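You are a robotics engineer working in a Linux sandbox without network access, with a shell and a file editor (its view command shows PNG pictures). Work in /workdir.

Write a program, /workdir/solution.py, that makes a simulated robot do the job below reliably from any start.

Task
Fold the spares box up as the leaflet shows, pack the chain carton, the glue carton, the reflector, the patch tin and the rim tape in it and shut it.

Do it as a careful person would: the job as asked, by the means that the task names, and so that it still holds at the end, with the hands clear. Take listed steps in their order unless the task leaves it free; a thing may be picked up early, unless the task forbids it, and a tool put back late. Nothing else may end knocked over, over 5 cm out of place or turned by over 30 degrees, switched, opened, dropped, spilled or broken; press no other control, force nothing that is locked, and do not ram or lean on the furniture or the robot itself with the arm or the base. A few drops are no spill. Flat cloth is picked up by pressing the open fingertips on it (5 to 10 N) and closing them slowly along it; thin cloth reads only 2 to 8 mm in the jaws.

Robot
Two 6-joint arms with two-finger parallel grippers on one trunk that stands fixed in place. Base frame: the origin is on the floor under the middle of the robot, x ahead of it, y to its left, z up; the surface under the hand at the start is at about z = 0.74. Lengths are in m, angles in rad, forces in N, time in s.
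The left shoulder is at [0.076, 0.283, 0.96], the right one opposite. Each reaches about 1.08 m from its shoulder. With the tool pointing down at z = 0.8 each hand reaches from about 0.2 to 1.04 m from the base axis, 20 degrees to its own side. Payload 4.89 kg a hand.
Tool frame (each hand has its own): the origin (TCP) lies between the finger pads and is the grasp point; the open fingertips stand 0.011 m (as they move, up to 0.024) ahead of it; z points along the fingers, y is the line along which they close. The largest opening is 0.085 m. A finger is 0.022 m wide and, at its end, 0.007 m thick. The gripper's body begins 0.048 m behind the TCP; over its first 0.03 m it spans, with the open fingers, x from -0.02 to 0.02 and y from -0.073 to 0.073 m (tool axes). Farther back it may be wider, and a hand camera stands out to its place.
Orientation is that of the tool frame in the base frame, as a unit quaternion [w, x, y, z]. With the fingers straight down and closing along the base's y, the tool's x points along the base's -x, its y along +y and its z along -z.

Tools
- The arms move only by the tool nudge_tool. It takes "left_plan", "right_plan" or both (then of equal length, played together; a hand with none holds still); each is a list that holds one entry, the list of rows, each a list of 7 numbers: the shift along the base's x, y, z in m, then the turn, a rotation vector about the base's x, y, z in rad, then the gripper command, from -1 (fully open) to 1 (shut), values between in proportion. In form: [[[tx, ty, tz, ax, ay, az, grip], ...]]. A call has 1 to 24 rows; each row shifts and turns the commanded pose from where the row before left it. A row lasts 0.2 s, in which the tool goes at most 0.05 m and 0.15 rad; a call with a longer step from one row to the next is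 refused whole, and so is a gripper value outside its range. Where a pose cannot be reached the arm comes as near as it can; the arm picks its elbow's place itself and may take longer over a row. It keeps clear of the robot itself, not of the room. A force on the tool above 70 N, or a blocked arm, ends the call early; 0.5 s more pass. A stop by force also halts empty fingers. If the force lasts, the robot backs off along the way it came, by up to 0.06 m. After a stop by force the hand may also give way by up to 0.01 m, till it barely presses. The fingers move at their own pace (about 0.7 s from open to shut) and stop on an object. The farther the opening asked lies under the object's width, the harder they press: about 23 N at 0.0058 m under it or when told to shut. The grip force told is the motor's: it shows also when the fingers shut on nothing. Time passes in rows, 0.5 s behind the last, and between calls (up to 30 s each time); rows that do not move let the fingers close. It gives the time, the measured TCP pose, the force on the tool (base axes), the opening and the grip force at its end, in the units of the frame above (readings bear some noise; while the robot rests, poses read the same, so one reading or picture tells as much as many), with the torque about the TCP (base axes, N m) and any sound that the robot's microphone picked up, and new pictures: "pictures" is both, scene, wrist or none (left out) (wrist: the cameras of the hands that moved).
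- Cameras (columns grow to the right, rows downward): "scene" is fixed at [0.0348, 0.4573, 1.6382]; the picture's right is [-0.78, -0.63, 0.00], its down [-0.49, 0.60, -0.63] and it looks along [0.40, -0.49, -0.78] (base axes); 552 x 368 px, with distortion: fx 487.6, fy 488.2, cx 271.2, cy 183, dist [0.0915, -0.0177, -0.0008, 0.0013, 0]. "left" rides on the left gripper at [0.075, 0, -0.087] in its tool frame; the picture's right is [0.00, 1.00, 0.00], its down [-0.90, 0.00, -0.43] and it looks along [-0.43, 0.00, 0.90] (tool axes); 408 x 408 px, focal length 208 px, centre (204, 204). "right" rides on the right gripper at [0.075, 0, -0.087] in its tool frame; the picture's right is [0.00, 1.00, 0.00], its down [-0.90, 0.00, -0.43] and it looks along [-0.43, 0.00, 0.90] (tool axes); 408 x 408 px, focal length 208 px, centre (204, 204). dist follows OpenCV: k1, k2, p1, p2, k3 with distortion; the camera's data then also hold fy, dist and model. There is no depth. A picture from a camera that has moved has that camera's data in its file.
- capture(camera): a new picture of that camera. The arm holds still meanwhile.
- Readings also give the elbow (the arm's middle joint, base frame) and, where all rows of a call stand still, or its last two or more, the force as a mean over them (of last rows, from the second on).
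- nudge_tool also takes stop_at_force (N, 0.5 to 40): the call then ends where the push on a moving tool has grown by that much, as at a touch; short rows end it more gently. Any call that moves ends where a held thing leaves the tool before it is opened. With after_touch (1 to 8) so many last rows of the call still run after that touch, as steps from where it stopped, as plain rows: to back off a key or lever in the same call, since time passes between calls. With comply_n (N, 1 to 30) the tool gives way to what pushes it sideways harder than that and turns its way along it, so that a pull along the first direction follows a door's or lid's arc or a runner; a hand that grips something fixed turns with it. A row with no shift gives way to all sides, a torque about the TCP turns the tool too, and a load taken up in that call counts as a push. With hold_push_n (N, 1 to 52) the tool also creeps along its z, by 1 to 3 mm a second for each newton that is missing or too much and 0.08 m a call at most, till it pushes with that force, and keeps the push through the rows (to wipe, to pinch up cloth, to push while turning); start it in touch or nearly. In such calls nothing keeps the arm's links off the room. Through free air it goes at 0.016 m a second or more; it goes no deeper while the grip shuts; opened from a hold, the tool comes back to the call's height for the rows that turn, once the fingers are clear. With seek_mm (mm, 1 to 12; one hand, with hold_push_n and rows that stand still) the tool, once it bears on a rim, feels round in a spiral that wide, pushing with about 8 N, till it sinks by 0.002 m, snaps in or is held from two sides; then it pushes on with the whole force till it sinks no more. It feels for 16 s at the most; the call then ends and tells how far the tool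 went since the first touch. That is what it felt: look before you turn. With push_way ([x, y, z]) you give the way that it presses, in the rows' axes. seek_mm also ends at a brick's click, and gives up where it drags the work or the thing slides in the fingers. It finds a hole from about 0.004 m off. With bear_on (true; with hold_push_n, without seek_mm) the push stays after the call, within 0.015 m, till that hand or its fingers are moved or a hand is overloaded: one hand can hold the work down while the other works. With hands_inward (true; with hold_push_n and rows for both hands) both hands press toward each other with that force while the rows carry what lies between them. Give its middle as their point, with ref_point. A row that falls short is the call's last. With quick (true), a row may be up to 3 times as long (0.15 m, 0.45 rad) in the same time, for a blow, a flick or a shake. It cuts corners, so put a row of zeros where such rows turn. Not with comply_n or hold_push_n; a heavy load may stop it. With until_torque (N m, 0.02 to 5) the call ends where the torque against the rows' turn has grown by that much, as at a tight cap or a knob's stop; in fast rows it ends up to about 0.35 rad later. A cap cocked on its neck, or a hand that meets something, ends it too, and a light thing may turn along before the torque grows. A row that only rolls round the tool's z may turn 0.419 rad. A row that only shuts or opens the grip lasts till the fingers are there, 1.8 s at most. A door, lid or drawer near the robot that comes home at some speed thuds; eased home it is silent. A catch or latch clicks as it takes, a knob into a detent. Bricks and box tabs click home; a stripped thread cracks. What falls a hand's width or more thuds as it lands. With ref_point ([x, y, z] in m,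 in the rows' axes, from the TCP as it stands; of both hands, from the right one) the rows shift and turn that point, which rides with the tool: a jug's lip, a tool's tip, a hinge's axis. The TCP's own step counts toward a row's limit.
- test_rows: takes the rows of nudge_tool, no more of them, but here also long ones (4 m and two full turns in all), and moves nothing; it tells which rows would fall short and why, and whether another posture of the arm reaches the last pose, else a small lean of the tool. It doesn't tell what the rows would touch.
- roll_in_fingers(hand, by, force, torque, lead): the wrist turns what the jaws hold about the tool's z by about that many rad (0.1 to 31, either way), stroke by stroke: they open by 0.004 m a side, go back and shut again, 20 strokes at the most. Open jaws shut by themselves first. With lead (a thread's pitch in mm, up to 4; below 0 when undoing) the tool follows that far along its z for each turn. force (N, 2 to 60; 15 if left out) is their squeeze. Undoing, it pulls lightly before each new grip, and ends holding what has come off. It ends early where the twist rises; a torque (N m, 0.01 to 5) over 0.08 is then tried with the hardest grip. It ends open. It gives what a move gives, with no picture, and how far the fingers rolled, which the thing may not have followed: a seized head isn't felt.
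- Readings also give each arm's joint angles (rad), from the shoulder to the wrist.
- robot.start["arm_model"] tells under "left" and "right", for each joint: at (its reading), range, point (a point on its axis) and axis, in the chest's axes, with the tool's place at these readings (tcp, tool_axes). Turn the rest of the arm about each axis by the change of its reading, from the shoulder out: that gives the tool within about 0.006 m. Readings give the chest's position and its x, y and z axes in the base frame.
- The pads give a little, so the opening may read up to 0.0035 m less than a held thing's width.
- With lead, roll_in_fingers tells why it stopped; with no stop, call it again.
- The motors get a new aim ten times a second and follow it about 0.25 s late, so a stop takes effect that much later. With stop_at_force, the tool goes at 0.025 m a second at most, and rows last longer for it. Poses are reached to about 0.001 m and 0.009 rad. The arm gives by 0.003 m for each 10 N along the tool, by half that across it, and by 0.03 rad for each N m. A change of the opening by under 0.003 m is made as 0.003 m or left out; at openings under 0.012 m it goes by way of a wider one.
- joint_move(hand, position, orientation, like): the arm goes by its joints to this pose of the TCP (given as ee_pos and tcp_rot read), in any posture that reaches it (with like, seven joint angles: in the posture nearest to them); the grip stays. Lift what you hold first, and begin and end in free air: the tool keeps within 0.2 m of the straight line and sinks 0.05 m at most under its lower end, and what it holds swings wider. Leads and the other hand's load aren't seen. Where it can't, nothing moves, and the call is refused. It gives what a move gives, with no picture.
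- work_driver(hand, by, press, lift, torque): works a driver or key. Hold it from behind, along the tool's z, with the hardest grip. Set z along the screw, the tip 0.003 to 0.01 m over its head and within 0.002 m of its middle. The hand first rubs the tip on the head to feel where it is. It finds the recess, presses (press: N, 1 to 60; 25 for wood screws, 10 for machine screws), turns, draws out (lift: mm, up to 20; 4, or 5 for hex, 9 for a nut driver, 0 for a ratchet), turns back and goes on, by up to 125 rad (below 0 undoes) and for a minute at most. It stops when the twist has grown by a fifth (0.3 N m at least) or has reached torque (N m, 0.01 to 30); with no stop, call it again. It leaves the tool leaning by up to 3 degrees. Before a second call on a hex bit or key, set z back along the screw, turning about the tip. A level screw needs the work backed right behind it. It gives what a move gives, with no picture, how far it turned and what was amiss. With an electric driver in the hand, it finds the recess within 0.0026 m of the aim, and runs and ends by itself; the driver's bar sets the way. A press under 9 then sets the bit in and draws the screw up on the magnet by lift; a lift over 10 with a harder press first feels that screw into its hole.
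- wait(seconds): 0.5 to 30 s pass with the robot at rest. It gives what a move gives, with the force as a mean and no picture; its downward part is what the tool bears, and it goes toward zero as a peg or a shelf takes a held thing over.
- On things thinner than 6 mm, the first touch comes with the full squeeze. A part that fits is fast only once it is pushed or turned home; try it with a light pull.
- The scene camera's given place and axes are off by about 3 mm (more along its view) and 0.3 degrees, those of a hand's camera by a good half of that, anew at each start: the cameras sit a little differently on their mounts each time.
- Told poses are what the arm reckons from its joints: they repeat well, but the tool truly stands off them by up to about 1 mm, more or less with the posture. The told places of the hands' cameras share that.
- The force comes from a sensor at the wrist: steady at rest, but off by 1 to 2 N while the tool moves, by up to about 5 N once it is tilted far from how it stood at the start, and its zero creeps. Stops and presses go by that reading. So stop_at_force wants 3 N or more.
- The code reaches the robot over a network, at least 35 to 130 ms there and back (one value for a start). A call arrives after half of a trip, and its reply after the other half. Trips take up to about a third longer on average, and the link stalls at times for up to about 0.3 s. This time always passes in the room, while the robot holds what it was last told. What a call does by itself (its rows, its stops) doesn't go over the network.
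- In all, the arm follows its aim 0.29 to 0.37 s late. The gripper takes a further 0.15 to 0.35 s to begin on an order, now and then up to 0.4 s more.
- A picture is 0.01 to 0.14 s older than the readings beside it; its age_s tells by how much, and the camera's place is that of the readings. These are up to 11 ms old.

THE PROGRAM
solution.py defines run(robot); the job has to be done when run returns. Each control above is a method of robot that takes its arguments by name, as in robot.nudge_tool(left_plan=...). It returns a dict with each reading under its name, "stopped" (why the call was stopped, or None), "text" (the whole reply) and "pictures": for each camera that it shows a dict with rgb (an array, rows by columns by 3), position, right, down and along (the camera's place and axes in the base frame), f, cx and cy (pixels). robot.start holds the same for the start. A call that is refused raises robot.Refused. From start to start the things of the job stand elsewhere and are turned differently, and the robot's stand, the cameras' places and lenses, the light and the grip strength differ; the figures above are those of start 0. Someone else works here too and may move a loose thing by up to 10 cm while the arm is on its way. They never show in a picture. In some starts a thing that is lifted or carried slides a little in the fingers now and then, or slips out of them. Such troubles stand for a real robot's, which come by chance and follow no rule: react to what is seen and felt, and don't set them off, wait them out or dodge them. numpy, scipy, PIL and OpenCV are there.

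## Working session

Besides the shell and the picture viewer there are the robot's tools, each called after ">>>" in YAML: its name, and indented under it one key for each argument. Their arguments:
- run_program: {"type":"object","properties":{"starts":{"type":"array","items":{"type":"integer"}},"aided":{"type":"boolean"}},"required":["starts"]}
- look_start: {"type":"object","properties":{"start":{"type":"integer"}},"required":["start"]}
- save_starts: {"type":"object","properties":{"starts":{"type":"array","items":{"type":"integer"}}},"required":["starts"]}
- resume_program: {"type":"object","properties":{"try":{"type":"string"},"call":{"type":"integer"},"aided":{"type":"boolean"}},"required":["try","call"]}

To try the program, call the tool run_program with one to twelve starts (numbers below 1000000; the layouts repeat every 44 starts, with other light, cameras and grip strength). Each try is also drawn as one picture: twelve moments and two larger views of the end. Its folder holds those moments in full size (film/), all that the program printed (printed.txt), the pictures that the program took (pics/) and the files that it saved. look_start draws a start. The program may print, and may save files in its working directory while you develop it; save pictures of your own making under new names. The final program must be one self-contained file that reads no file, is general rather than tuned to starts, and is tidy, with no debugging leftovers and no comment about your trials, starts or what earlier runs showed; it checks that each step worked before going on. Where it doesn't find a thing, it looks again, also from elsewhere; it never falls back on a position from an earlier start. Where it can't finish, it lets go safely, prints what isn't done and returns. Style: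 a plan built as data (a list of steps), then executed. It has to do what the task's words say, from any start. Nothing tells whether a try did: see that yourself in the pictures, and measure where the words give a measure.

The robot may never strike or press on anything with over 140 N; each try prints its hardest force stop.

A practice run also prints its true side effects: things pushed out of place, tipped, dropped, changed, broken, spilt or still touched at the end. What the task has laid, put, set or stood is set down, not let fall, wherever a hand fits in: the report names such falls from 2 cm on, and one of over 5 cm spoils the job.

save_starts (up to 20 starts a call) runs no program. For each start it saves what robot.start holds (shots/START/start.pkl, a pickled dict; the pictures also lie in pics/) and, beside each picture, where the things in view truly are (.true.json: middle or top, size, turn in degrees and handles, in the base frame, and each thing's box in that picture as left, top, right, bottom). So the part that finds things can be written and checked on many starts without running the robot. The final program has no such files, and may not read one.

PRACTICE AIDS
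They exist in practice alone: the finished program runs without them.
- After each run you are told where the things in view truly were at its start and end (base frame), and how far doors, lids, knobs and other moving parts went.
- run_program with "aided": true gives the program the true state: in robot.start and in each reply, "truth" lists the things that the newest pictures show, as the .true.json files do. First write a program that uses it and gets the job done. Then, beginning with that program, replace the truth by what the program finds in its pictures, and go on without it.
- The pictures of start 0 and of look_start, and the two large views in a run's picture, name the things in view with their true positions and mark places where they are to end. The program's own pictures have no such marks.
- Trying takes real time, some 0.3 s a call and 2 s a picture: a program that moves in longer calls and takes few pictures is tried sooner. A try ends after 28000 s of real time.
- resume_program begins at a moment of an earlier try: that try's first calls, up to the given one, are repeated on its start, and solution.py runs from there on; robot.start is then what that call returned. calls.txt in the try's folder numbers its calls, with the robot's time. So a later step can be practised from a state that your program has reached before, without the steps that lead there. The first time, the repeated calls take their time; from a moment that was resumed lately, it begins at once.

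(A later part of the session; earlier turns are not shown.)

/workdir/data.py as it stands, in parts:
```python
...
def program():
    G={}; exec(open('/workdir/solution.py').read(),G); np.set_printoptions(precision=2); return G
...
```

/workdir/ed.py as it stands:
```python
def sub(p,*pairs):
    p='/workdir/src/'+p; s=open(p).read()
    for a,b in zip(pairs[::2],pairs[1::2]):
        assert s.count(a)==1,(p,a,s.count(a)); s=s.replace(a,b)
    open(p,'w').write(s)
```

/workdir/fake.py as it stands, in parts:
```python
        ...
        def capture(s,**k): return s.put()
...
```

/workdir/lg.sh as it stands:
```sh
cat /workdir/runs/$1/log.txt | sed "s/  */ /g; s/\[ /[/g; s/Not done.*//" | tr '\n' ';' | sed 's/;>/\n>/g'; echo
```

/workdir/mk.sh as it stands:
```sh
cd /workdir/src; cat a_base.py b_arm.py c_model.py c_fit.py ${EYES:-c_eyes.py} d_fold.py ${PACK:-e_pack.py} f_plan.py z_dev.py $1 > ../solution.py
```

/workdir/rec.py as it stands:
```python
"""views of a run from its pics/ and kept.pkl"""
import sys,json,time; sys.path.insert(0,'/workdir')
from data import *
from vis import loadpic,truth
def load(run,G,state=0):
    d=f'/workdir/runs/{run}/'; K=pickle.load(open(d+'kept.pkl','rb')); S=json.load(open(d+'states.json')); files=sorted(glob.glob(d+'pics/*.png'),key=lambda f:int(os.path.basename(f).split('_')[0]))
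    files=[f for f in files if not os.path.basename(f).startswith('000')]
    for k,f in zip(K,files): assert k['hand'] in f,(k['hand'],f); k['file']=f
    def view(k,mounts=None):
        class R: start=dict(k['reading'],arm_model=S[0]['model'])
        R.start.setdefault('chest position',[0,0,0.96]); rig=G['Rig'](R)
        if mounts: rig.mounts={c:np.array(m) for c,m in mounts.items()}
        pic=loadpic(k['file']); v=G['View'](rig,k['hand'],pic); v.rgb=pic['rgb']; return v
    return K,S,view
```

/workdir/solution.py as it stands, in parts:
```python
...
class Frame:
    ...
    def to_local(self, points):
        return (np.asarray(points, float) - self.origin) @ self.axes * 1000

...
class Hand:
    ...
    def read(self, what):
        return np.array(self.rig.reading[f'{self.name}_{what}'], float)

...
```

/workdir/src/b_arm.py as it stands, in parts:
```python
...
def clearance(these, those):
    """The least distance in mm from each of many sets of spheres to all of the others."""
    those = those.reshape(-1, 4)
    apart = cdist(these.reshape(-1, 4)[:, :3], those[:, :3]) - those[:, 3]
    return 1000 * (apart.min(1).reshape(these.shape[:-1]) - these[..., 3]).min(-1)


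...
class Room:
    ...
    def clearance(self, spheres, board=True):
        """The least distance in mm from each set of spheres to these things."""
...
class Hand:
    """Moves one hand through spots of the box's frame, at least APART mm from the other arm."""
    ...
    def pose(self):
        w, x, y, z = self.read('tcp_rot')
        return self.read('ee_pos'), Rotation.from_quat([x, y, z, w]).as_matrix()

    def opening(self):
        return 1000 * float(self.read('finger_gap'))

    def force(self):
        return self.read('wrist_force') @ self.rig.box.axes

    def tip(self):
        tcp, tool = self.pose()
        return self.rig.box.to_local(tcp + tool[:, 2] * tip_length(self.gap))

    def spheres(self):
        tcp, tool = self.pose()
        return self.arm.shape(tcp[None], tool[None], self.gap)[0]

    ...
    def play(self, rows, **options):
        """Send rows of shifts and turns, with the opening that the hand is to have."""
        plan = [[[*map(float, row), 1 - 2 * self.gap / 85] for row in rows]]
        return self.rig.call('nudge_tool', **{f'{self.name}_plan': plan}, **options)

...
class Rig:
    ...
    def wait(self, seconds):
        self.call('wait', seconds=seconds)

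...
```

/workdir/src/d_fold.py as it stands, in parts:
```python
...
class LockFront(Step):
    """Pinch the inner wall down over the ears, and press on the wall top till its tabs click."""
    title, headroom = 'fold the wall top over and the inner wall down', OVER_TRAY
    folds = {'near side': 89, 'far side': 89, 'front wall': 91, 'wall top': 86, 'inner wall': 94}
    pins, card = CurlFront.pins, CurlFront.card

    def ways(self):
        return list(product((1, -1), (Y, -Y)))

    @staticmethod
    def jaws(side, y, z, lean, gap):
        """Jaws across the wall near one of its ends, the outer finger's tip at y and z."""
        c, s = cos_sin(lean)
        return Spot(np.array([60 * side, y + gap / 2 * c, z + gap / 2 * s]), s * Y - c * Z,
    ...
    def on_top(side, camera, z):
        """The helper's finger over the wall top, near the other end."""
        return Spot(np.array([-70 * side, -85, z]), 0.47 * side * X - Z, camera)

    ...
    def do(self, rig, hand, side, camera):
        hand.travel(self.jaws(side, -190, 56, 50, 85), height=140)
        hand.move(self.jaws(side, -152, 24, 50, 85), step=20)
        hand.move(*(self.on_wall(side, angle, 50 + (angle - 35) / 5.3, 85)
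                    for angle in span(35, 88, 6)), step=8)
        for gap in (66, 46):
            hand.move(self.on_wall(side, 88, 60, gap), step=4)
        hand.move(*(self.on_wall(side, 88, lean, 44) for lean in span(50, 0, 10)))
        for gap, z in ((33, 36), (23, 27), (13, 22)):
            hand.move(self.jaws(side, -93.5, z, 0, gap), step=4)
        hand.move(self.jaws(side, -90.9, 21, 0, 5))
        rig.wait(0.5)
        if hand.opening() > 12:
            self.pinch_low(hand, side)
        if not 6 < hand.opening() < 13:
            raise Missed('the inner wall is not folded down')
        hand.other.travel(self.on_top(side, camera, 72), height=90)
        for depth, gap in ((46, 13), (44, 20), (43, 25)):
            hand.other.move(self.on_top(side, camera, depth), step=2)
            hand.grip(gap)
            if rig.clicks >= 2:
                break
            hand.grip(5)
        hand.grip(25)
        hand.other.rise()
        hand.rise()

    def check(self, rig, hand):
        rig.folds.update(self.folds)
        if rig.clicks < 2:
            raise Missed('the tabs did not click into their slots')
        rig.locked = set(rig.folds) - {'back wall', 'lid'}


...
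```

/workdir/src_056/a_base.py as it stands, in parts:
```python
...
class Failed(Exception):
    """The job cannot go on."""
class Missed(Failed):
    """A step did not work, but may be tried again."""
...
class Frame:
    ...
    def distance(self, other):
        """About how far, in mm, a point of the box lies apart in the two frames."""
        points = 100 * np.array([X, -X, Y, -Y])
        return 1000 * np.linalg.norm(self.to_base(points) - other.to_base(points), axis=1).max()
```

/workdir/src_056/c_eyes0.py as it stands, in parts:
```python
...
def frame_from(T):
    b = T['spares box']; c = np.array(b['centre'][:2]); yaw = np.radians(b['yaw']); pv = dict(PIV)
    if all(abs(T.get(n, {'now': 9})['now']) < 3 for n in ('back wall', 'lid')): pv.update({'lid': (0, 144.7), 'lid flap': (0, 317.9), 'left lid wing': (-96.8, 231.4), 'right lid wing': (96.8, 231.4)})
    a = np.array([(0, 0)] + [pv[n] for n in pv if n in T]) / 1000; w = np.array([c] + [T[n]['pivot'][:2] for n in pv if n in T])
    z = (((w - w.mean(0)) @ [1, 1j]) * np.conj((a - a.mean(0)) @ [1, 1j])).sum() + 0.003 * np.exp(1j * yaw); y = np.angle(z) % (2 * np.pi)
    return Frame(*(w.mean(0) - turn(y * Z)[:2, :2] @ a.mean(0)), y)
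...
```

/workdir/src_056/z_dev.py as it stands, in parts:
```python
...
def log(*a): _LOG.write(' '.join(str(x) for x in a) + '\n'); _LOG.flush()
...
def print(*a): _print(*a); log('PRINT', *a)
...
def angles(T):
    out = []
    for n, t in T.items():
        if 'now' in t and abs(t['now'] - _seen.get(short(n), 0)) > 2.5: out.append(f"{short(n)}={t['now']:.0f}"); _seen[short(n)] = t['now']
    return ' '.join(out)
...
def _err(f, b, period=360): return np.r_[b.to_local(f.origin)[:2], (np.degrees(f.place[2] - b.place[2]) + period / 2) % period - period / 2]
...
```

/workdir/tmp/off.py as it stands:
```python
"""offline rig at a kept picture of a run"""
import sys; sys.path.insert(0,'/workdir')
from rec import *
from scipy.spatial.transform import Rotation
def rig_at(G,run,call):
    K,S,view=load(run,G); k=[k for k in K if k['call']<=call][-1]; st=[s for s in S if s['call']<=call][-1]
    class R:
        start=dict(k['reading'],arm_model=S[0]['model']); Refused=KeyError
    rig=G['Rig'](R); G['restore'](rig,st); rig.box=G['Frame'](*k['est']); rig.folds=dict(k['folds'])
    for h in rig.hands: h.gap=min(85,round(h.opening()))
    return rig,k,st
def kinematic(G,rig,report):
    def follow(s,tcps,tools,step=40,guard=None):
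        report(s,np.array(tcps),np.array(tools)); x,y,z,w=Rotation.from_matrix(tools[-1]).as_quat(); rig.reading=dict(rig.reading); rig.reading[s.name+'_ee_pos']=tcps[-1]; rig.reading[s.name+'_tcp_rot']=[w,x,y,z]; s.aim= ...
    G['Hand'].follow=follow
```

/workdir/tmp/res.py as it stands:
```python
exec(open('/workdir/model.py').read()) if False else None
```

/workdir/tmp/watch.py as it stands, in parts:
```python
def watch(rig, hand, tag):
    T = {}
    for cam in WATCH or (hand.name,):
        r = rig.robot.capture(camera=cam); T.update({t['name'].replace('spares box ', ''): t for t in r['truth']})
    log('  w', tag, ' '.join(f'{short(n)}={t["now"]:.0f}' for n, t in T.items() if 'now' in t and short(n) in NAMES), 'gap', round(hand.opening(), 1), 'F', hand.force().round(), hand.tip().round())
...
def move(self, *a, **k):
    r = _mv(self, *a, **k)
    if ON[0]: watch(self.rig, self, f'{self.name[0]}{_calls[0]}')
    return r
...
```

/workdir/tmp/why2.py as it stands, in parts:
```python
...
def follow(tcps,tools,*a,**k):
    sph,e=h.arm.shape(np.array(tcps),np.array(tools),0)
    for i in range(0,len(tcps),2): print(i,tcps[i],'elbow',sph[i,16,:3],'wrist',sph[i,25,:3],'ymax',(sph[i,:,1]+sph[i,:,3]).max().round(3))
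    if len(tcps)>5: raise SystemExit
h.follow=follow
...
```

View /workdir/runs/057_start515/film.png

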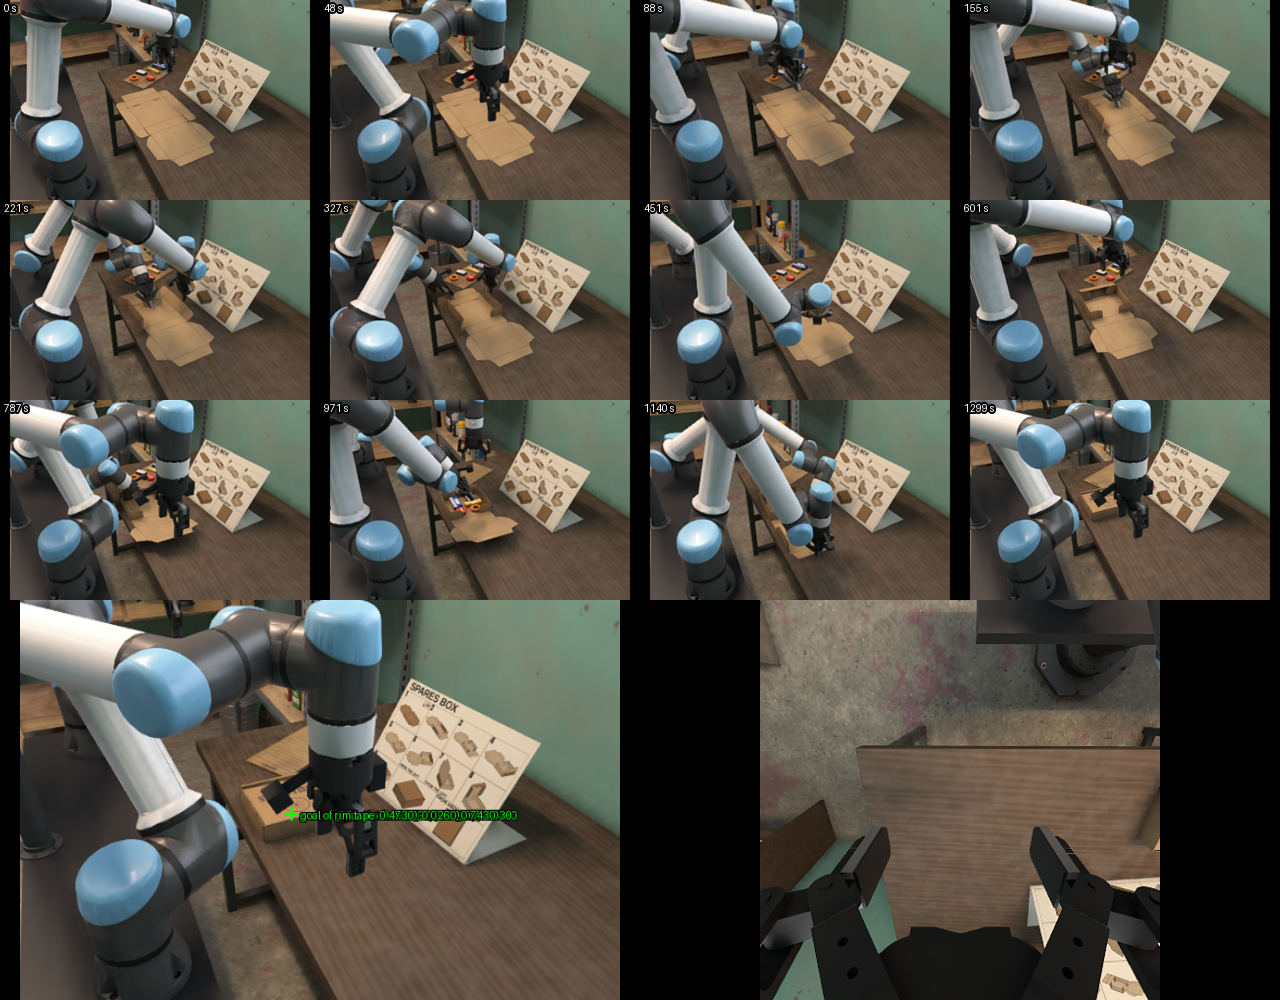

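```bash
cd /workdir; cat > tmp/q1.py <<'P'
from off import *
G=program(); run=sys.argv[1]; K,S,view=load(run,G); last=None
for k in K:
    if 'spares box' in k['T']:
        f=G['frame_from'](k['T'])
        if last is None or f.distance(last)>2.5: print(k['call'],k['step'][-22:],(f.place*[1000,1000,57.3]).round(1)); last=f
for k in K:
    if 296<k['call']<350: r=k['reading']; print(k['call'],np.round(r['left_wrist_force'],1),np.round(r['left_ee_pos'],4),np.round(r['right_ee_pos'],3),np.round(r['left_elbow'],3),np.round(r['right_elbow'],3))
P
cd tmp; python3 q1.py 057_start515; ls ../runs/057_start515/pics | tr '\n' ' ' | sed 's/[0-9]*_[a-z]*.json//g' | tr -s ' ' | cut -c400-900
```

```text
3 survey [499. -82. 185.]
105 fold the far side up [497.8 -82.4 184.3]
259 nd the inner wall down [470.3 -21.4 179. ]
306 fold the back wall up [471.7 -17.6 179.2]
343 fold the back wall up [471.7 -23.6 179.2]
581 shut the lid [473.3 -24.9 180. ]
306 [-1.  -3.3  0.6] [0.49 0.   0.87] [ 0.47 -0.16  1.  ] [0.2  0.29 1.34] [ 0.06 -0.41  1.39]
312 [-2.6 -2.7 34.7] [0.49 0.   0.77] [ 0.47 -0.16  1.  ] [0.27 0.23 1.28] [ 0.06 -0.41  1.39]
343 [-1.1 -3.1  3.7] [0.49 0.   0.77] [ 0.45 -0.15  1.  ] [0.27 0.23 1.28] [ 0.04 -0.42  1.39]
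349 [ 0.2 -1.6  0. ] [0.71 0.32 0.86] [ 0.33 -0.58  1.09] [0.28 0.42 1.32] [-0.05 -0.25  1.33]
right.png 303_scene.png 310_left.png 316_left.png 351_right.png 358_right.png 390_right.png 397_left.png 405_left.png 416_left.png 424_left.png 436_right.png 445_right.png 455_right.png 463_right.png 474_right.png 482_right.png 497_left.png 503_left.png 527_left.png 536_right.png 542_right.png 564_right.png 588_right.png 594_right.png 610_right.png 616_right.png 638_right.png 
```

```bash
cd /workdir; sh lg.sh 057_start515 | head -9 | cut -c1-330; python3 - <<'P'
import json
S=json.load(open('/workdir/runs/057_start515/states.json'))
print([(s['call'],s['tag'][:3]+s['tag'][-12:],[round(v*k) for v,k in zip(s['box'],(1000,1000,57.3))]) for s in S[:20:2]])
P
grep "! stop 330" runs/057_start515/log.txt
```

```text
 locate 10 blank ok 0.94/609 [498. -82. 185.]; locate 10 table ok 0.39/466 [340. 469. -0.]; locate 10 leaflet ok 0.96/290 [728. -156. -85.]; locate 10 board ok 0.89/388 [613. 268. -61.]
> near side up r sp17 pin[-30 0]/-90 calls 30 43; seen ns=93 | true ns=93 nfe=-36; true nbe=-36
> far side up r sp3 pin[0 -20]/-90 calls 65 81; seen fs=94 | true fs=92 ffe=-33
> far back ear in r sp7 pin[0 -20]/-90 calls 105 105; seen fbe=91 fs=88 | true fs=86 fbe=91
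> far front ear in r sp20 pin[30 -180]/0 calls 116 132; seen ffe=91 fs=88 | true ffe=91
> near back ear in r sp56 pin[30 -180]/0 calls 143 143; seen nbe=91 ns=88 | true ns=88 nbe=91
> near front ear in l sp51 pin[0 200]/60 calls 154 170; seen nfe=91 ns=87 | true ; true nfe=92
> front wall up l sp9 pin[30 45]/180 calls 181 196; seen fw=41 wt=8 iw=47 | true fw=42
> wall top over and the inner wall down l sp18 pin[30 45]/180 calls 219 219;PRINT Trying again, as the tabs did not click into their slots.; seen ns=78 fs=90 fw=61 wt=78 iw=94 | true iw=71; ?look r 260 [-0.6 -1.7 0. ] 0.72/592 pics 2; true ffe=88 wt=39 fw=52; ?look l 267 [-0.7 -3. 0.1] 0.90/183 pics 1; true nfe=89; ?look l 273 [
[(30, 'prenear side up', [499, -82, 185]), (65, 'pre far side up', [500, -83, 185]), (105, 'pre back ear in', [497, -82, 184]), (116, 'prefront ear in', [498, -82, 184]), (143, 'pre back ear in', [497, -81, 185]), (154, 'prefront ear in', [497, -81, 185]), (181, 'preront wall up', [497, -83, 185]), (219, 'preer wall down', [496, -83, 184]), (260, 'preer wall down', [471, -20, 179]), (296, 'preback wall up', [471, -18, 179])]
   ! stop 330 stopped in row 1 (left hand): the force on the tool passed its limit at 70 N (the readings are from after the 
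```

```bash
cd /workdir; python3 - <<'P'
import json,glob
for r in sorted(glob.glob('/workdir/runs/05[57]_*')):
    S=json.load(open(r+'/states.json')); 
    i=[k for k,s in enumerate(S) if s['tag'].startswith('do') and 'inner wall' in s['tag']]
    out=[]
    for k in i:
        a,b=S[k],S[k+1]; out.append([round((y-x)*m) for x,y,m in zip(a['box'],b['box'],(1000,1000,57.3))])
    print(r[-7:],out,end=' | ')
P
cd tmp; python3 q1.py 057_start487 | head -12;  python3 q1.py 057_start506 | head -12
```

```text
tart125 [[0, 0, 0]] | start44 [[0, 0, 0]] | start45 [[0, 0, 0]] | start50 [[0, 0, 0]] | start51 [[0, 0, 0]] | start55 [[0, 0, 0]] | start56 [[0, 0, 0]] | start58 [[0, 0, 0]] | start71 [[0, 0, 0]] | start72 [[0, 0, 0]] | start78 [[0, 0, 0]] | start86 [[0, 0, 0]] | tart486 [[0, 0, 0]] | tart487 [[-9, 43, -1], [0, 0, 0]] | tart504 [[0, 0, 0]] | tart505 [[0, 0, 0]] | tart506 [[-14, 45, -3], [0, 0, 0]] | tart507 [[0, 0, 0]] | tart508 [[0, 0, 0]] | tart509 [[0, 0, 0]] | tart513 [[0, 0, 0]] | tart515 [[-25, 63, -5], [0, 0, 0]] | tart516 [[0, 0, 0]] | tart520 [[0, 0, 0]] | 3 survey [ 521. -223.  149.]
129 d the far front ear in [ 519.4 -222.   148.6]
274 nd the inner wall down [ 507.  -176.7  149. ]
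319 fold the back wall up [ 511.4 -172.4  148.8]
331 fold the back wall up [ 560.8 -143.8  149. ]
375 fold the back wall up [ 559.4 -146.   149.4]
649 shut the lid [ 558.  -145.1  150.4]
319 [-0.4  0.3  1. ] [ 0.44 -0.22  1.  ] [ 0.33 -0.58  1.09] [0.22 0.23 1.31] [-0.05 -0.24  1.33]
331 [ 0.2 -0.1  0.8] [ 0.49 -0.19  1.  ] [ 0.33 -0.58  1.09] [0.23 0.24 1.3 ] [-0.05 -0.24  1.33]
338 [1.6 0.5 1.2] [ 0.58 -0.15  0.87] [ 0.47 -0.25  1.  ] [0.28 0.28 1.29] [ 0.02 -0.42  1.38]
344 [ 2.1  0.7 35.8] [ 0.58 -0.14  0.77] [ 0.47 -0.25  1.  ] [0.33 0.24 1.23] [ 0.02 -0.42  1.38]
3 survey [ 419. -101.  162.]
81 fold the far side up [ 402.  -147.2  162.9]
196 d the near back ear in [ 429.4 -103.   162.3]
319 nd the inner wall down [414.  -54.1 159.2]
364 fold the back wall up [412.2 -58.6 160.2]
376 fold the back wall up [455.1 -22.6 167.4]
421 fold the back wall up [455.4 -25.8 167.7]
635 lift the lid [453.5 -24.9 168.1]
664 shut the lid [453.4 -26.3 169. ]
319 [-0.6  0.7 -0.2] [0.33 0.42 1.09] [ 0.39 -0.17  1.  ] [-0.16  0.29  1.3 ] [-0.01 -0.44  1.38]
320 [-0.6  0.7 -0.2] [0.33 0.42 1.09] [ 0.39 -0.17  1.  ] [-0.16  0.29  1.3 ] [-0.01 -0.44  1.38]
327 [-0.7  0.8 -0.4] [ 0.34 -0.02  1.  ] [ 0.44 -0.08  0.87] [0.08 0.39 1.38] [ 0.15 -0.4   1.37]
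```

```bash
cd /workdir; sed -n '346,372p' runs/057_start505/calls.txt | awk '{printf "%s %s %s; ", $1,$2,substr($4,1,4)}'; echo; sed -n '360,388p' runs/057_start520/calls.txt | awk '{printf "%s %s %s; ", $1,$2,substr($4,1,4)}'; echo; cat res.py tmp/watch.py tmp/pv.py; cat > tmp/q2.py <<'P'
from off import *
G=program()
for run,a,b in (('057_start505',345,363),('057_start507',383,402),('057_start520',359,378)):
    K,S,view=load(run,G)
    for k in K:
        if a<=k['call']<=b: t=k['T'].get('reflector'); print(run[-3:],k['call'],k['hand'],t and (np.round(t['centre'],4),round(t['yaw'])),k['reading']['right_finger_gap'])
P
cd tmp; python3 q2.py
```

```text
346 811.4 capt; 347 812.4 nudg; 348 815.2 nudg; 349 816.6 nudg; 350 817.7 wait; 351 819.7 nudg; 352 823.5 nudg; 353 824.5 nudg; 354 824.6 capt; 355 830.5 nudg; 356 831.7 nudg; 357 835.3 nudg; 358 836.3 nudg; 359 836.4 capt; 360 841.7 nudg; 361 842.9 nudg; 362 843.0 capt; 363 844.1 nudg; 364 846.9 nudg; 365 848.5 nudg; 366 849.6 wait; 367 851.1 nudg; 368 856.8 nudg; 369 859.3 nudg; 370 860.3 nudg; 371 860.4 capt; 372 861.5 nudg; 
360 835.5 capt; 361 836.4 nudg; 362 839.0 nudg; 363 840.3 nudg; 364 841.4 wait; 365 843.2 nudg; 366 848.7 nudg; 367 850.0 nudg; 368 850.8 nudg; 369 850.9 capt; 370 856.6 nudg; 371 857.7 nudg; 372 861.4 nudg; 373 862.2 nudg; 374 862.3 capt; 375 866.9 nudg; 376 868.0 nudg; 377 868.1 capt; 378 869.1 nudg; 379 871.8 nudg; 380 873.0 nudg; 381 874.1 wait; 382 875.6 nudg; 383 879.9 nudg; 384 880.7 nudg; 385 880.8 capt; 386 881.7 nudg; 387 884.4 nudg; 388 888.1 nudg; 
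"""python3 res.py RUNPREFIX 'tag substring' [LAST] [extra.py] -> builds solution.py for resume, prints try and call"""
import sys, json, glob, os
run=sorted(glob.glob(f'/workdir/runs/{sys.argv[1]}*'))[-1]
S=[s for s in json.load(open(run+'/states.json')) if sys.argv[2] in s['tag']][0]
src=f'STATE = {S!r}\n'
for a in sys.argv[3:]: src+=open(a).read() if a.endswith('.py') else f'LAST = {a}\n'
open('/workdir/tmp/extra.py','w').write(src); os.system('sh /workdir/mk.sh /workdir/tmp/extra.py')
print(os.path.basename(run), S['call'], S['tag'])
def watch(rig, hand, tag):
    T = {}
    for cam in WATCH or (hand.name,):
        r = rig.robot.capture(camera=cam); T.update({t['name'].replace('spares box ', ''): t for t in r['truth']})
    log('  w', tag, ' '.join(f'{short(n)}={t["now"]:.0f}' for n, t in T.items() if 'now' in t and short(n) in NAMES), 'gap', round(hand.opening(), 1), 'F', hand.force().round(), hand.tip().round())
WATCH = (); NAMES = 'fw wt iw nfe ffe ns fs'.split(); _mv = Hand.move; _gr = Hand.grip; ON = [False]
def move(self, *a, **k):
    r = _mv(self, *a, **k)
    if ON[0]: watch(self.rig, self, f'{self.name[0]}{_calls[0]}')
    return r
def grip(self, g):
    r = _gr(self, g)
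    if ON[0]: watch(self.rig, self, f'grip{g}')
    return r
Hand.move, Hand.grip = move, grip
"""python3 tmp/pv.py run call[,call..] ... : sheet of the program's pictures at these calls"""
import sys; sys.path.insert(0,'/workdir')
from rec import *
G=program(); tiles=[]; a=sys.argv[1:]; sc=float(os.environ.get('S',1))
for run,calls in zip(a[::2],a[1::2]):
    K,S,view=load(run,G)
    for c in map(int,calls.split(',')):
        k=min(K,key=lambda k:abs(k['call']-c)); im=loadpic(k['file'])['rgb'].copy(); im=cv2.resize(im,None,fx=sc,fy=sc,interpolation=cv2.INTER_AREA)
        cv2.putText(im,f"{run[-2:]}:{k['call']}{k['hand'][0]}",(3,14),0,0.5,(0,255,0),1); tiles.append(im)
sheet(tiles,int(os.environ.get('N',4)))
505 346 right (array([0.6 , 0.15, 0.76]), 104) 0.0545
505 354 right (array([0.57, 0.18, 0.76]), 102) 0.0851
505 359 right (array([0.57, 0.18, 0.76]), 102) 0.0851
505 362 right (array([0.57, 0.18, 0.76]), 102) 0.0545
507 384 right (array([0.68, 0.12, 0.76]), 63) 0.0544
507 393 right (array([0.62, 0.2 , 0.76]), 49) 0.0848
507 398 right (array([0.62, 0.2 , 0.76]), 49) 0.0848
507 401 right (array([0.62, 0.2 , 0.76]), 49) 0.054
520 360 right (array([0.53, 0.17, 0.76]), 74) 0.0536
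520 369 right (array([0.49, 0.23, 0.76]), 76) 0.0852
520 374 right (array([0.49, 0.23, 0.76]), 76) 0.0852
520 377 right (array([0.49, 0.23, 0.76]), 76) 0.0544
```

```bash
cd /workdir; python3 - <<'P'
from ed import sub
sub('d_fold.py','''        rig.folds.update(self.folds)
        if rig.clicks < 2:
            raise Missed('the tabs did not click into their slots')
''','''        if rig.clicks < 2:
            raise Missed('the tabs did not click into their slots')
        rig.folds.update(self.folds)
''')
P
cat > tmp/w2.py <<'P'
_do=LockFront.do
def do(self,rig,hand,*w):
    global WATCH
    WATCH=('left','right'); ON[0]=True; _do(self,rig,hand,*w); ON[0]=False; raise Failed('enough')
LockFront.do=do
P
python3 res.py 057_start487 'do fold the wall top' 4 tmp/watch.py tmp/w2.py
```

```text
057_start487 233 do fold the wall top over and the inner wall down
```

>>> resume_program:
  try: "057_start487"
  call: 233
  aided: true

```text
start 487: the program ran to its end; ended at 642 s after 55 calls; force stops 0; side effects: none; picture: runs/058_start487/film.png
truly, at the start (base frame, m): spares box middle [0.521, -0.223, 0.741], turned 149.0 degrees; chain carton middle [0.544, 0.261, 0.76], turned 80.0 degrees; spares box inside top [0.52, -0.224, 0.743], turned 149.0 degrees; glue carton middle [0.613, 0.249, 0.759], turned 73.0 degrees; reflector middle [0.665, 0.189, 0.758], turned 82.0 degrees; patch tin middle [0.702, 0.27, 0.758], turned 87.0 degrees; rim tape middle [0.743, 0.183, 0.757], turned 77.0 degrees; box leaflet middle [0.821, -0.198, 0.873], turned -90.0 degrees; spares box left front ear middle [0.691, -0.187, 0.741], turned to -0.0 degrees (shut 90.0, open 0.0); spares box front wall middle [0.581, -0.121, 0.741], turned to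 -0.0 degrees (shut 90.0, open 0.0); spares box left side middle [0.631, -0.289, 0.741], turned to 0.0 degrees (shut 90.0, open 0.0); spares box wall top middle [0.597, -0.096, 0.741], turned to -0.0 degrees (shut 90.0, open 0.0); spares board middle [0.653, 0.235, 0.744], turned 77.0 degrees; spares box inner wall middle [0.612, -0.07, 0.741], turned to -0.0 degrees (shut 90.0, open 0.0); spares box right front ear middle [0.471, -0.056, 0.741], turned to -0.0 degrees (shut 90.0, open 0.0); spares box left back ear middle [0.571, -0.389, 0.741], turned to 0.0 degrees (shut 90.0, open 0.0)
truly, at the end (base frame, m): spares box middle [0.52, -0.221, 0.742], turned 149.0 degrees; chain carton middle [0.544, 0.261, 0.76], turned 80.0 degrees; spares box inside top [0.519, -0.222, 0.743], turned 149.0 degrees; glue carton middle [0.613, 0.249, 0.759], turned 73.0 degrees; reflector middle [0.665, 0.189, 0.758], turned 82.0 degrees; patch tin middle [0.702, 0.27, 0.758], turned 87.0 degrees; rim tape middle [0.743, 0.183, 0.757], turned 77.0 degrees; spares box lid flap middle [0.346, -0.512, 0.742], turned to 0.2 degrees (shut 90.0, open 0.0); spares box lid middle [0.401, -0.419, 0.741], turned to 0.1 degrees (shut 90.0, open 0.0); spares box left lid wing middle [0.501, -0.483, 0.742], turned to 0.1 degrees (shut 90.0, open 0.0); spares box right lid wing middle [0.299, -0.362, 0.742], turned to 0.1 degrees (shut 90.0, open 0.0)
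truly, parts that move: spares box left front ear turns from 90 (shut) to 0 (open) degrees: -0 at the start, -64.8 to 165.6 on the way, 89.6 at the end; spares box front wall turns from 90 (shut) to 0 (open) degrees: -0 at the start, -0.1 to 90.5 on the way, 89.5 at the end; spares box left side turns from 90 (shut) to 0 (open) degrees: 0 at the start, 0 to 156.7 on the way, 89 at the end; spares box wall top turns from 90 (shut) to 0 (open) degrees: -0 at the start, -0.1 to 87 on the way, 87 at the end; spares box inner wall turns from 90 (shut) to 0 (open) degrees: -0 at the start, -0 to 126.4 on the way, 92.2 at the end; spares box right front ear turns from 90 (shut) to 0 (open) degrees: -0 at the start, -68.3 to 163.9 on the way, 89.6 at the end; spares box left back ear turns from 90 (shut) to 0 (open) degrees: 0 at the start, -64.8 to 165 on the way, 92 at the end; spares box lid flap turns from 90 (shut) to 0 (open) degrees: 0 at the start, 0 to 0.2 on the way, 0.2 at the end
Stopped enough
```

```bash
cd /workdir; cat runs/058_start487/log.txt | tr -s ' ' | cut -c1-150
```

```text
> wall top over and the inner wall down l sp26 pin[-30 0]/90 calls 233 233
 w l235 fs=85 iw=44 wt=9 ffe=94 nfe=92 fw=42 ns=87 gap 84.8 F [-2. -1. 1.] [ 60. -163. 88.]
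 w l236 iw=44 nfe=92 wt=9 fs=85 fw=42 ffe=94 ns=87 gap 84.8 F [-3. -2. 0.] [ 60. -124. 57.]
 w l237 iw=44 nfe=92 wt=9 fs=85 fw=80 ffe=94 ns=87 gap 85.3 F [-5. -4. 0.] [ 60. -74. 84.]
 w l238 nfe=92 iw=44 wt=9 fs=85 fw=81 ffe=94 ns=87 gap 66.8 F [-3. -3. 2.] [ 60. -79. 76.]
 w l239 nfe=92 wt=9 iw=44 fs=85 fw=82 ffe=94 ns=87 gap 46.1 F [-3. -3. 1.] [ 60. -84. 67.]
 w l240 nfe=92 wt=19 iw=89 fw=90 fs=85 ns=87 ffe=94 gap 43.3 F [-1. -1. 4.] [ 59. -72. 49.]
 w l241 nfe=92 wt=18 iw=111 fw=89 fs=86 ns=87 ffe=91 gap 32.1 F [-0. 1. 5.] [ 59. -76. 39.]
 w l242 nfe=90 wt=21 iw=126 fw=90 fs=86 ns=87 ffe=90 gap 23.9 F [1. 4. 8.] [ 59. -80. 31.]
 w l243 nfe=90 wt=44 iw=124 fw=90 fs=87 ns=88 ffe=90 gap 14.8 F [1. 8. 8.] [ 59. -84. 25.]
 ! stop 244 stopped in row 1 (left hand): the held thing left the tool; the commanded pose is now the measured one
 w l245 nfe=90 wt=59 iw=120 fw=90 fs=88 ns=88 ffe=90 gap 9.2 F [-1. 5. 6.] [ 59. -86. 23.]
 w r250 nfe=90 wt=60 iw=119 fw=90 ffe=90 ns=88 fs=88 gap 0.0 F [ 1. 2. -1.] [-70. -85. 72.]
 w r251 nfe=90 ffe=90 wt=72 iw=109 fw=90 ns=88 fs=88 gap 0.0 F [ 7. 7. 34.] [-70. -85. 58.]
 ! 252 heard: click, click
 w grip13 nfe=90 ffe=90 wt=87 iw=93 fw=90 ns=89 fs=89 gap 12.7 F [-0. 0. 1.] [ 59. -88. 21.]
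 w grip25 nfe=90 ffe=90 wt=87 iw=92 fw=90 ns=89 fs=89 gap 24.8 F [-0. -0. 1.] [ 59. -88. 22.]
PRINT Stopped enough
END t 642 calls 260 look mean [0. 0. 0.] sd [0. 0. 0.] 
```

```bash
cd /workdir; cat > tmp/w2.py <<'P'
_do=LockFront.do
def grip(self, g):
    r = _gr(self, g); log('  g',g,round(r,1),self.force().round(),self.other.force().round(),self.other.tip().round(1),self.rig.clicks)
    if not self.rig.clicks: ON[0]=True; watch(self.rig, self, f'grip{g}')
    return r
Hand.grip=grip
def do(self,rig,hand,*w):
    global WATCH
    WATCH=('left','right'); _do(self,rig,hand,*w); ON[0]=False; raise Failed('enough')
LockFront.do=do
P
python3 res.py 057_start487 'do fold the wall top' 4 tmp/watch.py tmp/w2.py
```

```text
057_start487 233 do fold the wall top over and the inner wall down
```

>>> resume_program:
  try: "057_start487"
  call: 233
  aided: true

```text
start 487: the program ran to its end; ended at 638 s after 26 calls; force stops 0; side effects: none; picture: runs/059_start487/film.png
truly, at the start (base frame, m): spares box middle [0.521, -0.223, 0.741], turned 149.0 degrees; chain carton middle [0.544, 0.261, 0.76], turned 80.0 degrees; spares box inside top [0.52, -0.224, 0.743], turned 149.0 degrees; glue carton middle [0.613, 0.249, 0.759], turned 73.0 degrees; reflector middle [0.665, 0.189, 0.758], turned 82.0 degrees; patch tin middle [0.702, 0.27, 0.758], turned 87.0 degrees; rim tape middle [0.743, 0.183, 0.757], turned 77.0 degrees; box leaflet middle [0.821, -0.198, 0.873], turned -90.0 degrees; spares box left front ear middle [0.691, -0.187, 0.741], turned to -0.0 degrees (shut 90.0, open 0.0); spares box front wall middle [0.581, -0.121, 0.741], turned to -0.0 degrees (shut 90.0, open 0.0); spares box left side middle [0.631, -0.289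, 0.741], turned to 0.0 degrees (shut 90.0, open 0.0); spares box wall top middle [0.597, -0.096, 0.741], turned to -0.0 degrees (shut 90.0, open 0.0); spares board middle [0.653, 0.235, 0.744], turned 77.0 degrees; spares box inner wall middle [0.612, -0.07, 0.741], turned to -0.0 degrees (shut 90.0, open 0.0); spares box right front ear middle [0.471, -0.056, 0.741], turned to -0.0 degrees (shut 90.0, open 0.0); spares box left back ear middle [0.571, -0.389, 0.741], turned to 0.0 degrees (shut 90.0, open 0.0)
truly, at the end (base frame, m): spares box middle [0.521, -0.221, 0.742], turned 149.0 degrees; chain carton middle [0.544, 0.261, 0.76], turned 80.0 degrees; spares box inside top [0.52, -0.222, 0.743], turned 149.0 degrees; glue carton middle [0.613, 0.249, 0.759], turned 73.0 degrees; reflector middle [0.665, 0.189, 0.758], turned 82.0 degrees; patch tin middle [0.702, 0.27, 0.758], turned 87.0 degrees; rim tape middle [0.743, 0.183, 0.757], turned 77.0 degrees; spares box lid flap middle [0.347, -0.513, 0.742], turned to 0.2 degrees (shut 90.0, open 0.0); spares box lid middle [0.402, -0.419, 0.741], turned to 0.1 degrees (shut 90.0, open 0.0); spares box left lid wing middle [0.501, -0.483, 0.742], turned to 0.1 degrees (shut 90.0, open 0.0); spares box right lid wing middle [0.299, -0.362, 0.742], turned to 0.1 degrees (shut 90.0, open 0.0)
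truly, parts that move: spares box left front ear turns from 90 (shut) to 0 (open) degrees: -0 at the start, -0 to 94.2 on the way, 89.6 at the end; spares box front wall turns from 90 (shut) to 0 (open) degrees: -0 at the start, -0 to 90.6 on the way, 89.5 at the end; spares box left side turns from 90 (shut) to 0 (open) degrees: 0 at the start, 0 to 89 on the way, 89 at the end; spares box wall top turns from 90 (shut) to 0 (open) degrees: -0 at the start, -0 to 86.5 on the way, 86.5 at the end; spares box inner wall turns from 90 (shut) to 0 (open) degrees: -0 at the start, -0 to 126.4 on the way, 92.7 at the end; spares box right front ear turns from 90 (shut) to 0 (open) degrees: -0 at the start, -0 to 91.7 on the way, 89.6 at the end; spares box left back ear turns from 90 (shut) to 0 (open) degrees: 0 at the start, 0 to 92 on the way, 92 at the end; spares box back wall turns from 90 (shut) to 0 (open) degrees: 0.1 at the start, 0.1 to 0.1 on the way, 0.1 at the end
Stopped enough
```

```bash
cd /workdir; cat runs/059_start487/log.txt | tr -s ' ' | cut -c1-150
```

```text
> wall top over and the inner wall down l sp26 pin[-30 0]/90 calls 233 233
 ! 251 heard: click, click
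 g 13 12.7 [ 0. -0. 1.] [ 5. 4. 27.] [-70.6 -86. 56.5] 2
 g 25 24.8 [0. 0. 1.] [ 5. 4. 29.] [-70.7 -86.3 56.6] 2
PRINT Stopped enough
END t 638 calls 259 look mean [0. 0. 0.] sd [0. 0. 0.] 
```

```bash
cd /workdir; cat > tmp/w3.py <<'P'
def resume(rig, todo):
    global WATCH
    WATCH=('left','right'); rig.right.pin=None; rig.right.gap=0; rig.left.gap=13
    watch(rig,rig.left,'L'); watch(rig,rig.right,'R'); log(rig.left.read('moment'),rig.right.read('moment'))
    T={t['name']:t for c in ('left','right','scene') for t in rig.robot.capture(camera=c)['truth']}
    for n,t in T.items():
        if 'wall' in n or n=='spares box': log(n,rig.box.to_local(t['centre']).round(1),t.get('now'),t.get('pivot') and rig.box.to_local(t['pivot']).round(1))
    raise SystemExit
P
python3 res.py 057_start487 'do fold the wall top' 4 tmp/watch.py tmp/w3.py; sed -i 's/    raise SystemExit/    raise KeyError/' solution.py
```

```text
057_start487 233 do fold the wall top over and the inner wall down
```

>>> resume_program:
  try: "057_start487"
  call: 252
  aided: true

```text
start 487: the program ran to its end; ended at 621 s after 7 calls; force stops 0; side effects: spares box roll is still touched; spares box inner is still touched; picture: runs/060_start487/film.png
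truly, at the start (base frame, m): spares box middle [0.521, -0.223, 0.741], turned 149.0 degrees; chain carton middle [0.544, 0.261, 0.76], turned 80.0 degrees; spares box inside top [0.52, -0.224, 0.743], turned 149.0 degrees; glue carton middle [0.613, 0.249, 0.759], turned 73.0 degrees; reflector middle [0.665, 0.189, 0.758], turned 82.0 degrees; patch tin middle [0.702, 0.27, 0.758], turned 87.0 degrees; rim tape middle [0.743, 0.183, 0.757], turned 77.0 degrees; box leaflet middle [0.821, -0.198, 0.873], turned -90.0 degrees; spares box left front ear middle [0.691, -0.187, 0.741], turned to -0.0 degrees (shut 90.0, open 0.0); spares box front wall middle [0.581, -0.121, 0.741], turned to -0.0 degrees (shut 90.0, open 0.0); spares box left side middle [0.631, -0.289, 0.741], turned to 0.0 degrees (shut 90.0, open 0.0); spares box wall top middle [0.597, -0.096, 0.741], turned to -0.0 degrees (shut 90.0, open 0.0); spares board middle [0.653, 0.235, 0.744], turned 77.0 degrees; spares box inner wall middle [0.612, -0.07, 0.741], turned to -0.0 degrees (shut 90.0, open 0.0); spares box right front ear middle [0.471, -0.056, 0.741], turned to -0.0 degrees (shut 90.0, open 0.0); spares box left back ear middle [0.571, -0.389, 0.741], turned to 0.0 degrees (shut 90.0, open 0.0)
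truly, at the end (base frame, m): spares box middle [0.52, -0.22, 0.742], turned 149.0 degrees; chain carton middle [0.544, 0.261, 0.76], turned 80.0 degrees; spares box inside top [0.519, -0.222, 0.744], turned 149.0 degrees; glue carton middle [0.613, 0.249, 0.759], turned 73.0 degrees; reflector middle [0.665, 0.189, 0.758], turned 82.0 degrees; patch tin middle [0.702, 0.27, 0.758], turned 87.0 degrees; rim tape middle [0.743, 0.183, 0.757], turned 77.0 degrees; spares box right front ear middle [0.503, -0.107, 0.769], turned to 89.6 degrees (shut 90.0, open 0.0); spares box left front ear middle [0.628, -0.182, 0.769], turned to 89.6 degrees (shut 90.0, open 0.0); spares box wall top middle [0.566, -0.144, 0.796], turned to 70.0 degrees (shut 90.0, open 0.0); spares box inner wall middle [0.564, -0.148, 0.771], turned to 106.8 degrees (shut 90.0, open 0.0); spares box front wall middle [0.568, -0.142, 0.768], turned to 89.7 degrees (shut 90.0, open 0.0); spares box right side middle [0.433, -0.167, 0.769], turned to 88.3 degrees (shut 90.0, open 0.0); spares box left side middle [0.608, -0.273, 0.769], turned to 88.3 degrees (shut 90.0, open 0.0); spares box right back ear middle [0.413, -0.257, 0.771], turned to 92.1 degrees (shut 90.0, open 0.0); spares box left back ear middle [0.538, -0.332, 0.771], turned to 92.0 degrees (shut 90.0, open 0.0)
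truly, parts that move: spares box left front ear turns from 90 (shut) to 0 (open) degrees: -0 at the start, -0 to 94.2 on the way, 89.6 at the end; spares box front wall turns from 90 (shut) to 0 (open) degrees: -0 at the start, -0 to 90.5 on the way, 89.7 at the end; spares box left side turns from 90 (shut) to 0 (open) degrees: 0 at the start, 0 to 88.3 on the way, 88.3 at the end; spares box wall top turns from 90 (shut) to 0 (open) degrees: -0 at the start, -0 to 70 on the way, 70 at the end; spares box inner wall turns from 90 (shut) to 0 (open) degrees: -0 at the start, -0 to 127.5 on the way, 106.8 at the end; spares box right front ear turns from 90 (shut) to 0 (open) degrees: -0 at the start, -0 to 91.7 on the way, 89.6 at the end; spares box left back ear turns from 90 (shut) to 0 (open) degrees: 0 at the start, 0 to 92 on the way, 92 at the end; spares box back wall turns from 90 (shut) to 0 (open) degrees: 0.1 at the start, 0.1 to 0.1 on the way, 0.1 at the end
```

```bash
cd /workdir; cat runs/060_start487/log.txt | tr -s ' ' | cut -c1-150 | head -14; ls runs/060_start487/pics
```

```text
 w L nfe=90 ffe=90 wt=70 iw=107 fw=90 ns=88 fs=88 gap 13.6 F [0. 0. 1.] [ 59. -88. 21.]
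 w R nfe=90 ffe=90 wt=70 iw=107 fw=90 ns=88 fs=88 gap 0.0 F [ 5. 4. 28.] [-70. -86. 58.]
[ 0. -0. 0.] [ 0.3 0.1 -0.1]
spares box [-0.6 0. 2. ] None None
spares box wall top [ -1.1 -88.8 56. ] 70.0 [ -1.3 -92.4 54. ]
spares box inner wall [ -1.4 -84.4 31. ] 106.8 [ -1.8 -85.7 57. ]
spares box front wall [ -1.8 -91.6 28. ] 89.7 [ -0.9 -91.1 1. ]
Traceback (most recent call last):
 File "solution.py", line 1918, in run
 try: carry_out(rig, resume(rig, todo) if 'resume' in globals() else todo); print('The box is done.')
 ~~~~~~^^^^^^^^^^^
 File "solution.py", line 1949, in resume
 raise KeyError
KeyError
299_left.json
299_left.png
300_right.json
300_right.png
301_left.json
301_left.png
302_right.json
302_right.png
303_left.json
303_left.png
304_right.json
304_right.png
305_scene.json
305_scene.png
```

```bash
cd /workdir; cat > tmp/w3.py <<'P'
def resume(rig, todo):
    global WATCH
    WATCH=('right',); rig.right.pin=None; rig.right.gap=0; rig.left.gap=13; L,R=rig.left,rig.right
    cam=np.sign(R.pose()[1][:,0]@rig.box.axes@Y)*Y; top=lambda z:LockFront.on_top(1,cam,z); ON[0]=True
    R.aim=R.pose(); R.aim=R.aim[0]-0.012*Z,R.aim[1]
    L.grip(5)
    for z in (49,51,53,55,57,46):
        R.move(top(z),step=2); rig.wait(0.5); log('clicks',rig.clicks,round(L.opening(),1))
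        if rig.clicks>=2: break
    L.grip(13)
    raise KeyError
P
python3 res.py 057_start487 'do fold the wall top' 4 tmp/watch.py tmp/w3.py
```

```text
057_start487 233 do fold the wall top over and the inner wall down
```

>>> resume_program:
  try: "057_start487"
  call: 252
  aided: true

```text
start 487: the program ran to its end; ended at 641 s after 24 calls; force stops 0; side effects: spares box roll is still touched; spares box inner is still touched; picture: runs/061_start487/film.png
truly, at the start (base frame, m): spares box middle [0.521, -0.223, 0.741], turned 149.0 degrees; chain carton middle [0.544, 0.261, 0.76], turned 80.0 degrees; spares box inside top [0.52, -0.224, 0.743], turned 149.0 degrees; glue carton middle [0.613, 0.249, 0.759], turned 73.0 degrees; reflector middle [0.665, 0.189, 0.758], turned 82.0 degrees; patch tin middle [0.702, 0.27, 0.758], turned 87.0 degrees; rim tape middle [0.743, 0.183, 0.757], turned 77.0 degrees; box leaflet middle [0.821, -0.198, 0.873], turned -90.0 degrees; spares box left front ear middle [0.691, -0.187, 0.741], turned to -0.0 degrees (shut 90.0, open 0.0); spares box front wall middle [0.581, -0.121, 0.741], turned to -0.0 degrees (shut 90.0, open 0.0); spares box left side middle [0.631, -0.289, 0.741], turned to 0.0 degrees (shut 90.0, open 0.0); spares box wall top middle [0.597, -0.096, 0.741], turned to -0.0 degrees (shut 90.0, open 0.0); spares board middle [0.653, 0.235, 0.744], turned 77.0 degrees; spares box inner wall middle [0.612, -0.07, 0.741], turned to -0.0 degrees (shut 90.0, open 0.0); spares box right front ear middle [0.471, -0.056, 0.741], turned to -0.0 degrees (shut 90.0, open 0.0); spares box left back ear middle [0.571, -0.389, 0.741], turned to 0.0 degrees (shut 90.0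, open 0.0)
truly, at the end (base frame, m): spares box middle [0.52, -0.22, 0.742], turned 149.0 degrees; chain carton middle [0.544, 0.261, 0.76], turned 80.0 degrees; spares box inside top [0.52, -0.222, 0.743], turned 149.0 degrees; glue carton middle [0.613, 0.249, 0.759], turned 73.0 degrees; reflector middle [0.665, 0.189, 0.758], turned 82.0 degrees; patch tin middle [0.702, 0.27, 0.758], turned 87.0 degrees; rim tape middle [0.743, 0.183, 0.757], turned 77.0 degrees; spares box right front ear middle [0.504, -0.107, 0.769], turned to 89.6 degrees (shut 90.0, open 0.0); spares box left front ear middle [0.628, -0.182, 0.769], turned to 89.6 degrees (shut 90.0, open 0.0); spares box wall top middle [0.566, -0.144, 0.795], turned to 84.3 degrees (shut 90.0, open 0.0); spares box inner wall middle [0.564, -0.148, 0.769], turned to 94.8 degrees (shut 90.0, open 0.0); spares box front wall middle [0.568, -0.142, 0.768], turned to 89.5 degrees (shut 90.0, open 0.0); spares box right side middle [0.433, -0.168, 0.769], turned to 88.9 degrees (shut 90.0, open 0.0); spares box left side middle [0.608, -0.273, 0.769], turned to 88.9 degrees (shut 90.0, open 0.0); spares box right back ear middle [0.413, -0.258, 0.769], turned to 92.0 degrees (shut 90.0, open 0.0); spares box left back ear middle [0.538, -0.332, 0.769], turned to 92.0 degrees (shut 90.0, open 0.0)
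truly, parts that move: spares box left front ear turns from 90 (shut) to 0 (open) degrees: -0 at the start, -0 to 89.6 on the way, 89.6 at the end; spares box front wall turns from 90 (shut) to 0 (open) degrees: -0 at the start, -0 to 90 on the way, 89.5 at the end; spares box left side turns from 90 (shut) to 0 (open) degrees: 0 at the start, 0 to 88.9 on the way, 88.9 at the end; spares box wall top turns from 90 (shut) to 0 (open) degrees: -0 at the start, -0 to 84.3 on the way, 84.3 at the end; spares box inner wall turns from 90 (shut) to 0 (open) degrees: -0 at the start, -0 to 109.9 on the way, 94.8 at the end; spares box right front ear turns from 90 (shut) to 0 (open) degrees: -0 at the start, -0 to 89.6 on the way, 89.6 at the end; spares box left back ear turns from 90 (shut) to 0 (open) degrees: 0 at the start, 0 to 92 on the way, 92 at the end; spares box right side turns from 90 (shut) to 0 (open) degrees: 88.3 at the start, 88.3 to 88.9 on the way, 88.9 at the end
```

```bash
cd /workdir; cat runs/061_start487/log.txt | tr -s ' ' | cut -c1-150 | grep -v "^ *File\|~~\|Trace"
```

```text
 w grip5 nfe=90 ffe=90 wt=70 iw=108 fw=90 ns=88 fs=88 gap 10.8 F [ 3. -1. 2.] [ 59. -89. 21.]
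 w r236 nfe=90 ffe=90 wt=70 iw=108 fw=90 ns=88 fs=88 gap 0.0 F [ 3. 3. 22.] [-71. -85. 58.]
clicks 0 10.4
 w r238 nfe=90 ffe=90 wt=70 iw=110 fw=90 ns=88 fs=88 gap 0.0 F [ 2. 3. 17.] [-71. -85. 58.]
clicks 0 9.2
 w r240 nfe=90 ffe=90 wt=71 iw=110 fw=90 ns=88 fs=88 gap 0.0 F [ 1. 2. 12.] [-71. -85. 59.]
clicks 0 9.2
 w r242 nfe=90 ffe=90 wt=71 iw=110 fw=90 ns=88 fs=88 gap 0.0 F [-1. 1. 7.] [-71. -86. 59.]
clicks 0 9.2
 w r244 nfe=90 ffe=90 wt=70 iw=110 fw=90 ns=88 fs=88 gap 0.0 F [-1. 1. 4.] [-70. -85. 59.]
clicks 0 9.2
 w r246 nfe=90 ffe=90 wt=73 iw=107 fw=90 ns=88 fs=88 gap 0.0 F [ 4. 4. 28.] [-71. -86. 58.]
clicks 0 9.7
 ! 248 heard: click, click
 w grip13 nfe=90 ffe=90 wt=84 iw=95 fw=90 ns=89 fs=89 gap 12.7 F [-1. -0. 1.] [ 60. -88. 21.]
 try: carry_out(rig, resume(rig, todo) if 'resume' in globals() else todo); print('The box is done.')
 raise KeyError
KeyError

END t 640 calls 249 look mean [0. 0. 0.] sd [0. 0. 0.] 
```

```bash
cd /workdir; python3 - <<'P'
from ed import sub
sub('d_fold.py','''        for depth, gap in ((46, 13), (44, 20), (43, 25)):
''','''        for depth, gap in ((46, 13), (44, 20), (46, 13), (43, 25), (45, 16)):
''','''                break
            hand.grip(5)
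''','''                break
            hand.other.move(self.on_top(side, camera, 54), step=2)
            hand.grip(5)
''','''    """Pinch the inner wall down over the ears, and press on the wall top till its tabs click."""
''','''    """Pinch the inner wall down over the ears, and press on the wall top till its tabs click.

    They slide to their slots as the pinch eases, and slide back only under a light press.
    """
''')
P
cat > tmp/w3.py <<'P'
def resume(rig, todo):
    L,R=rig.left,rig.right; R.gap=60; L.pin=None
    def w(t): log(t,'L',L.force().round(),L.tip().round(1),'R',R.force().round(),R.tip().round(1),round(R.opening(),1),'arm',clearance(L.spheres(),R.spheres()).round())
    w('start'); 
    for c in ('left','right','scene'):
        T={t['name'].replace('spares box ',''):t for t in rig.robot.capture(camera=c)['truth']}; log(c,angles(T), 'spares box' in T and _err(frame_from(T),rig.box))
    rig.wait(1); w('waited')
    R.gap=0; r=R.play(np.zeros((1,6))); log(r['text'][:600]); w('gripped')
    for c in ('left','right','scene'):
        T={t['name'].replace('spares box ',''):t for t in rig.robot.capture(camera=c)['truth']}; log(c,angles(T), 'spares box' in T and _err(frame_from(T),rig.box))
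    raise KeyError
P
python3 res.py 057_start515 'do fold the back wall' 5 tmp/w3.py
```

```text
057_start515 312 do fold the back wall up
```

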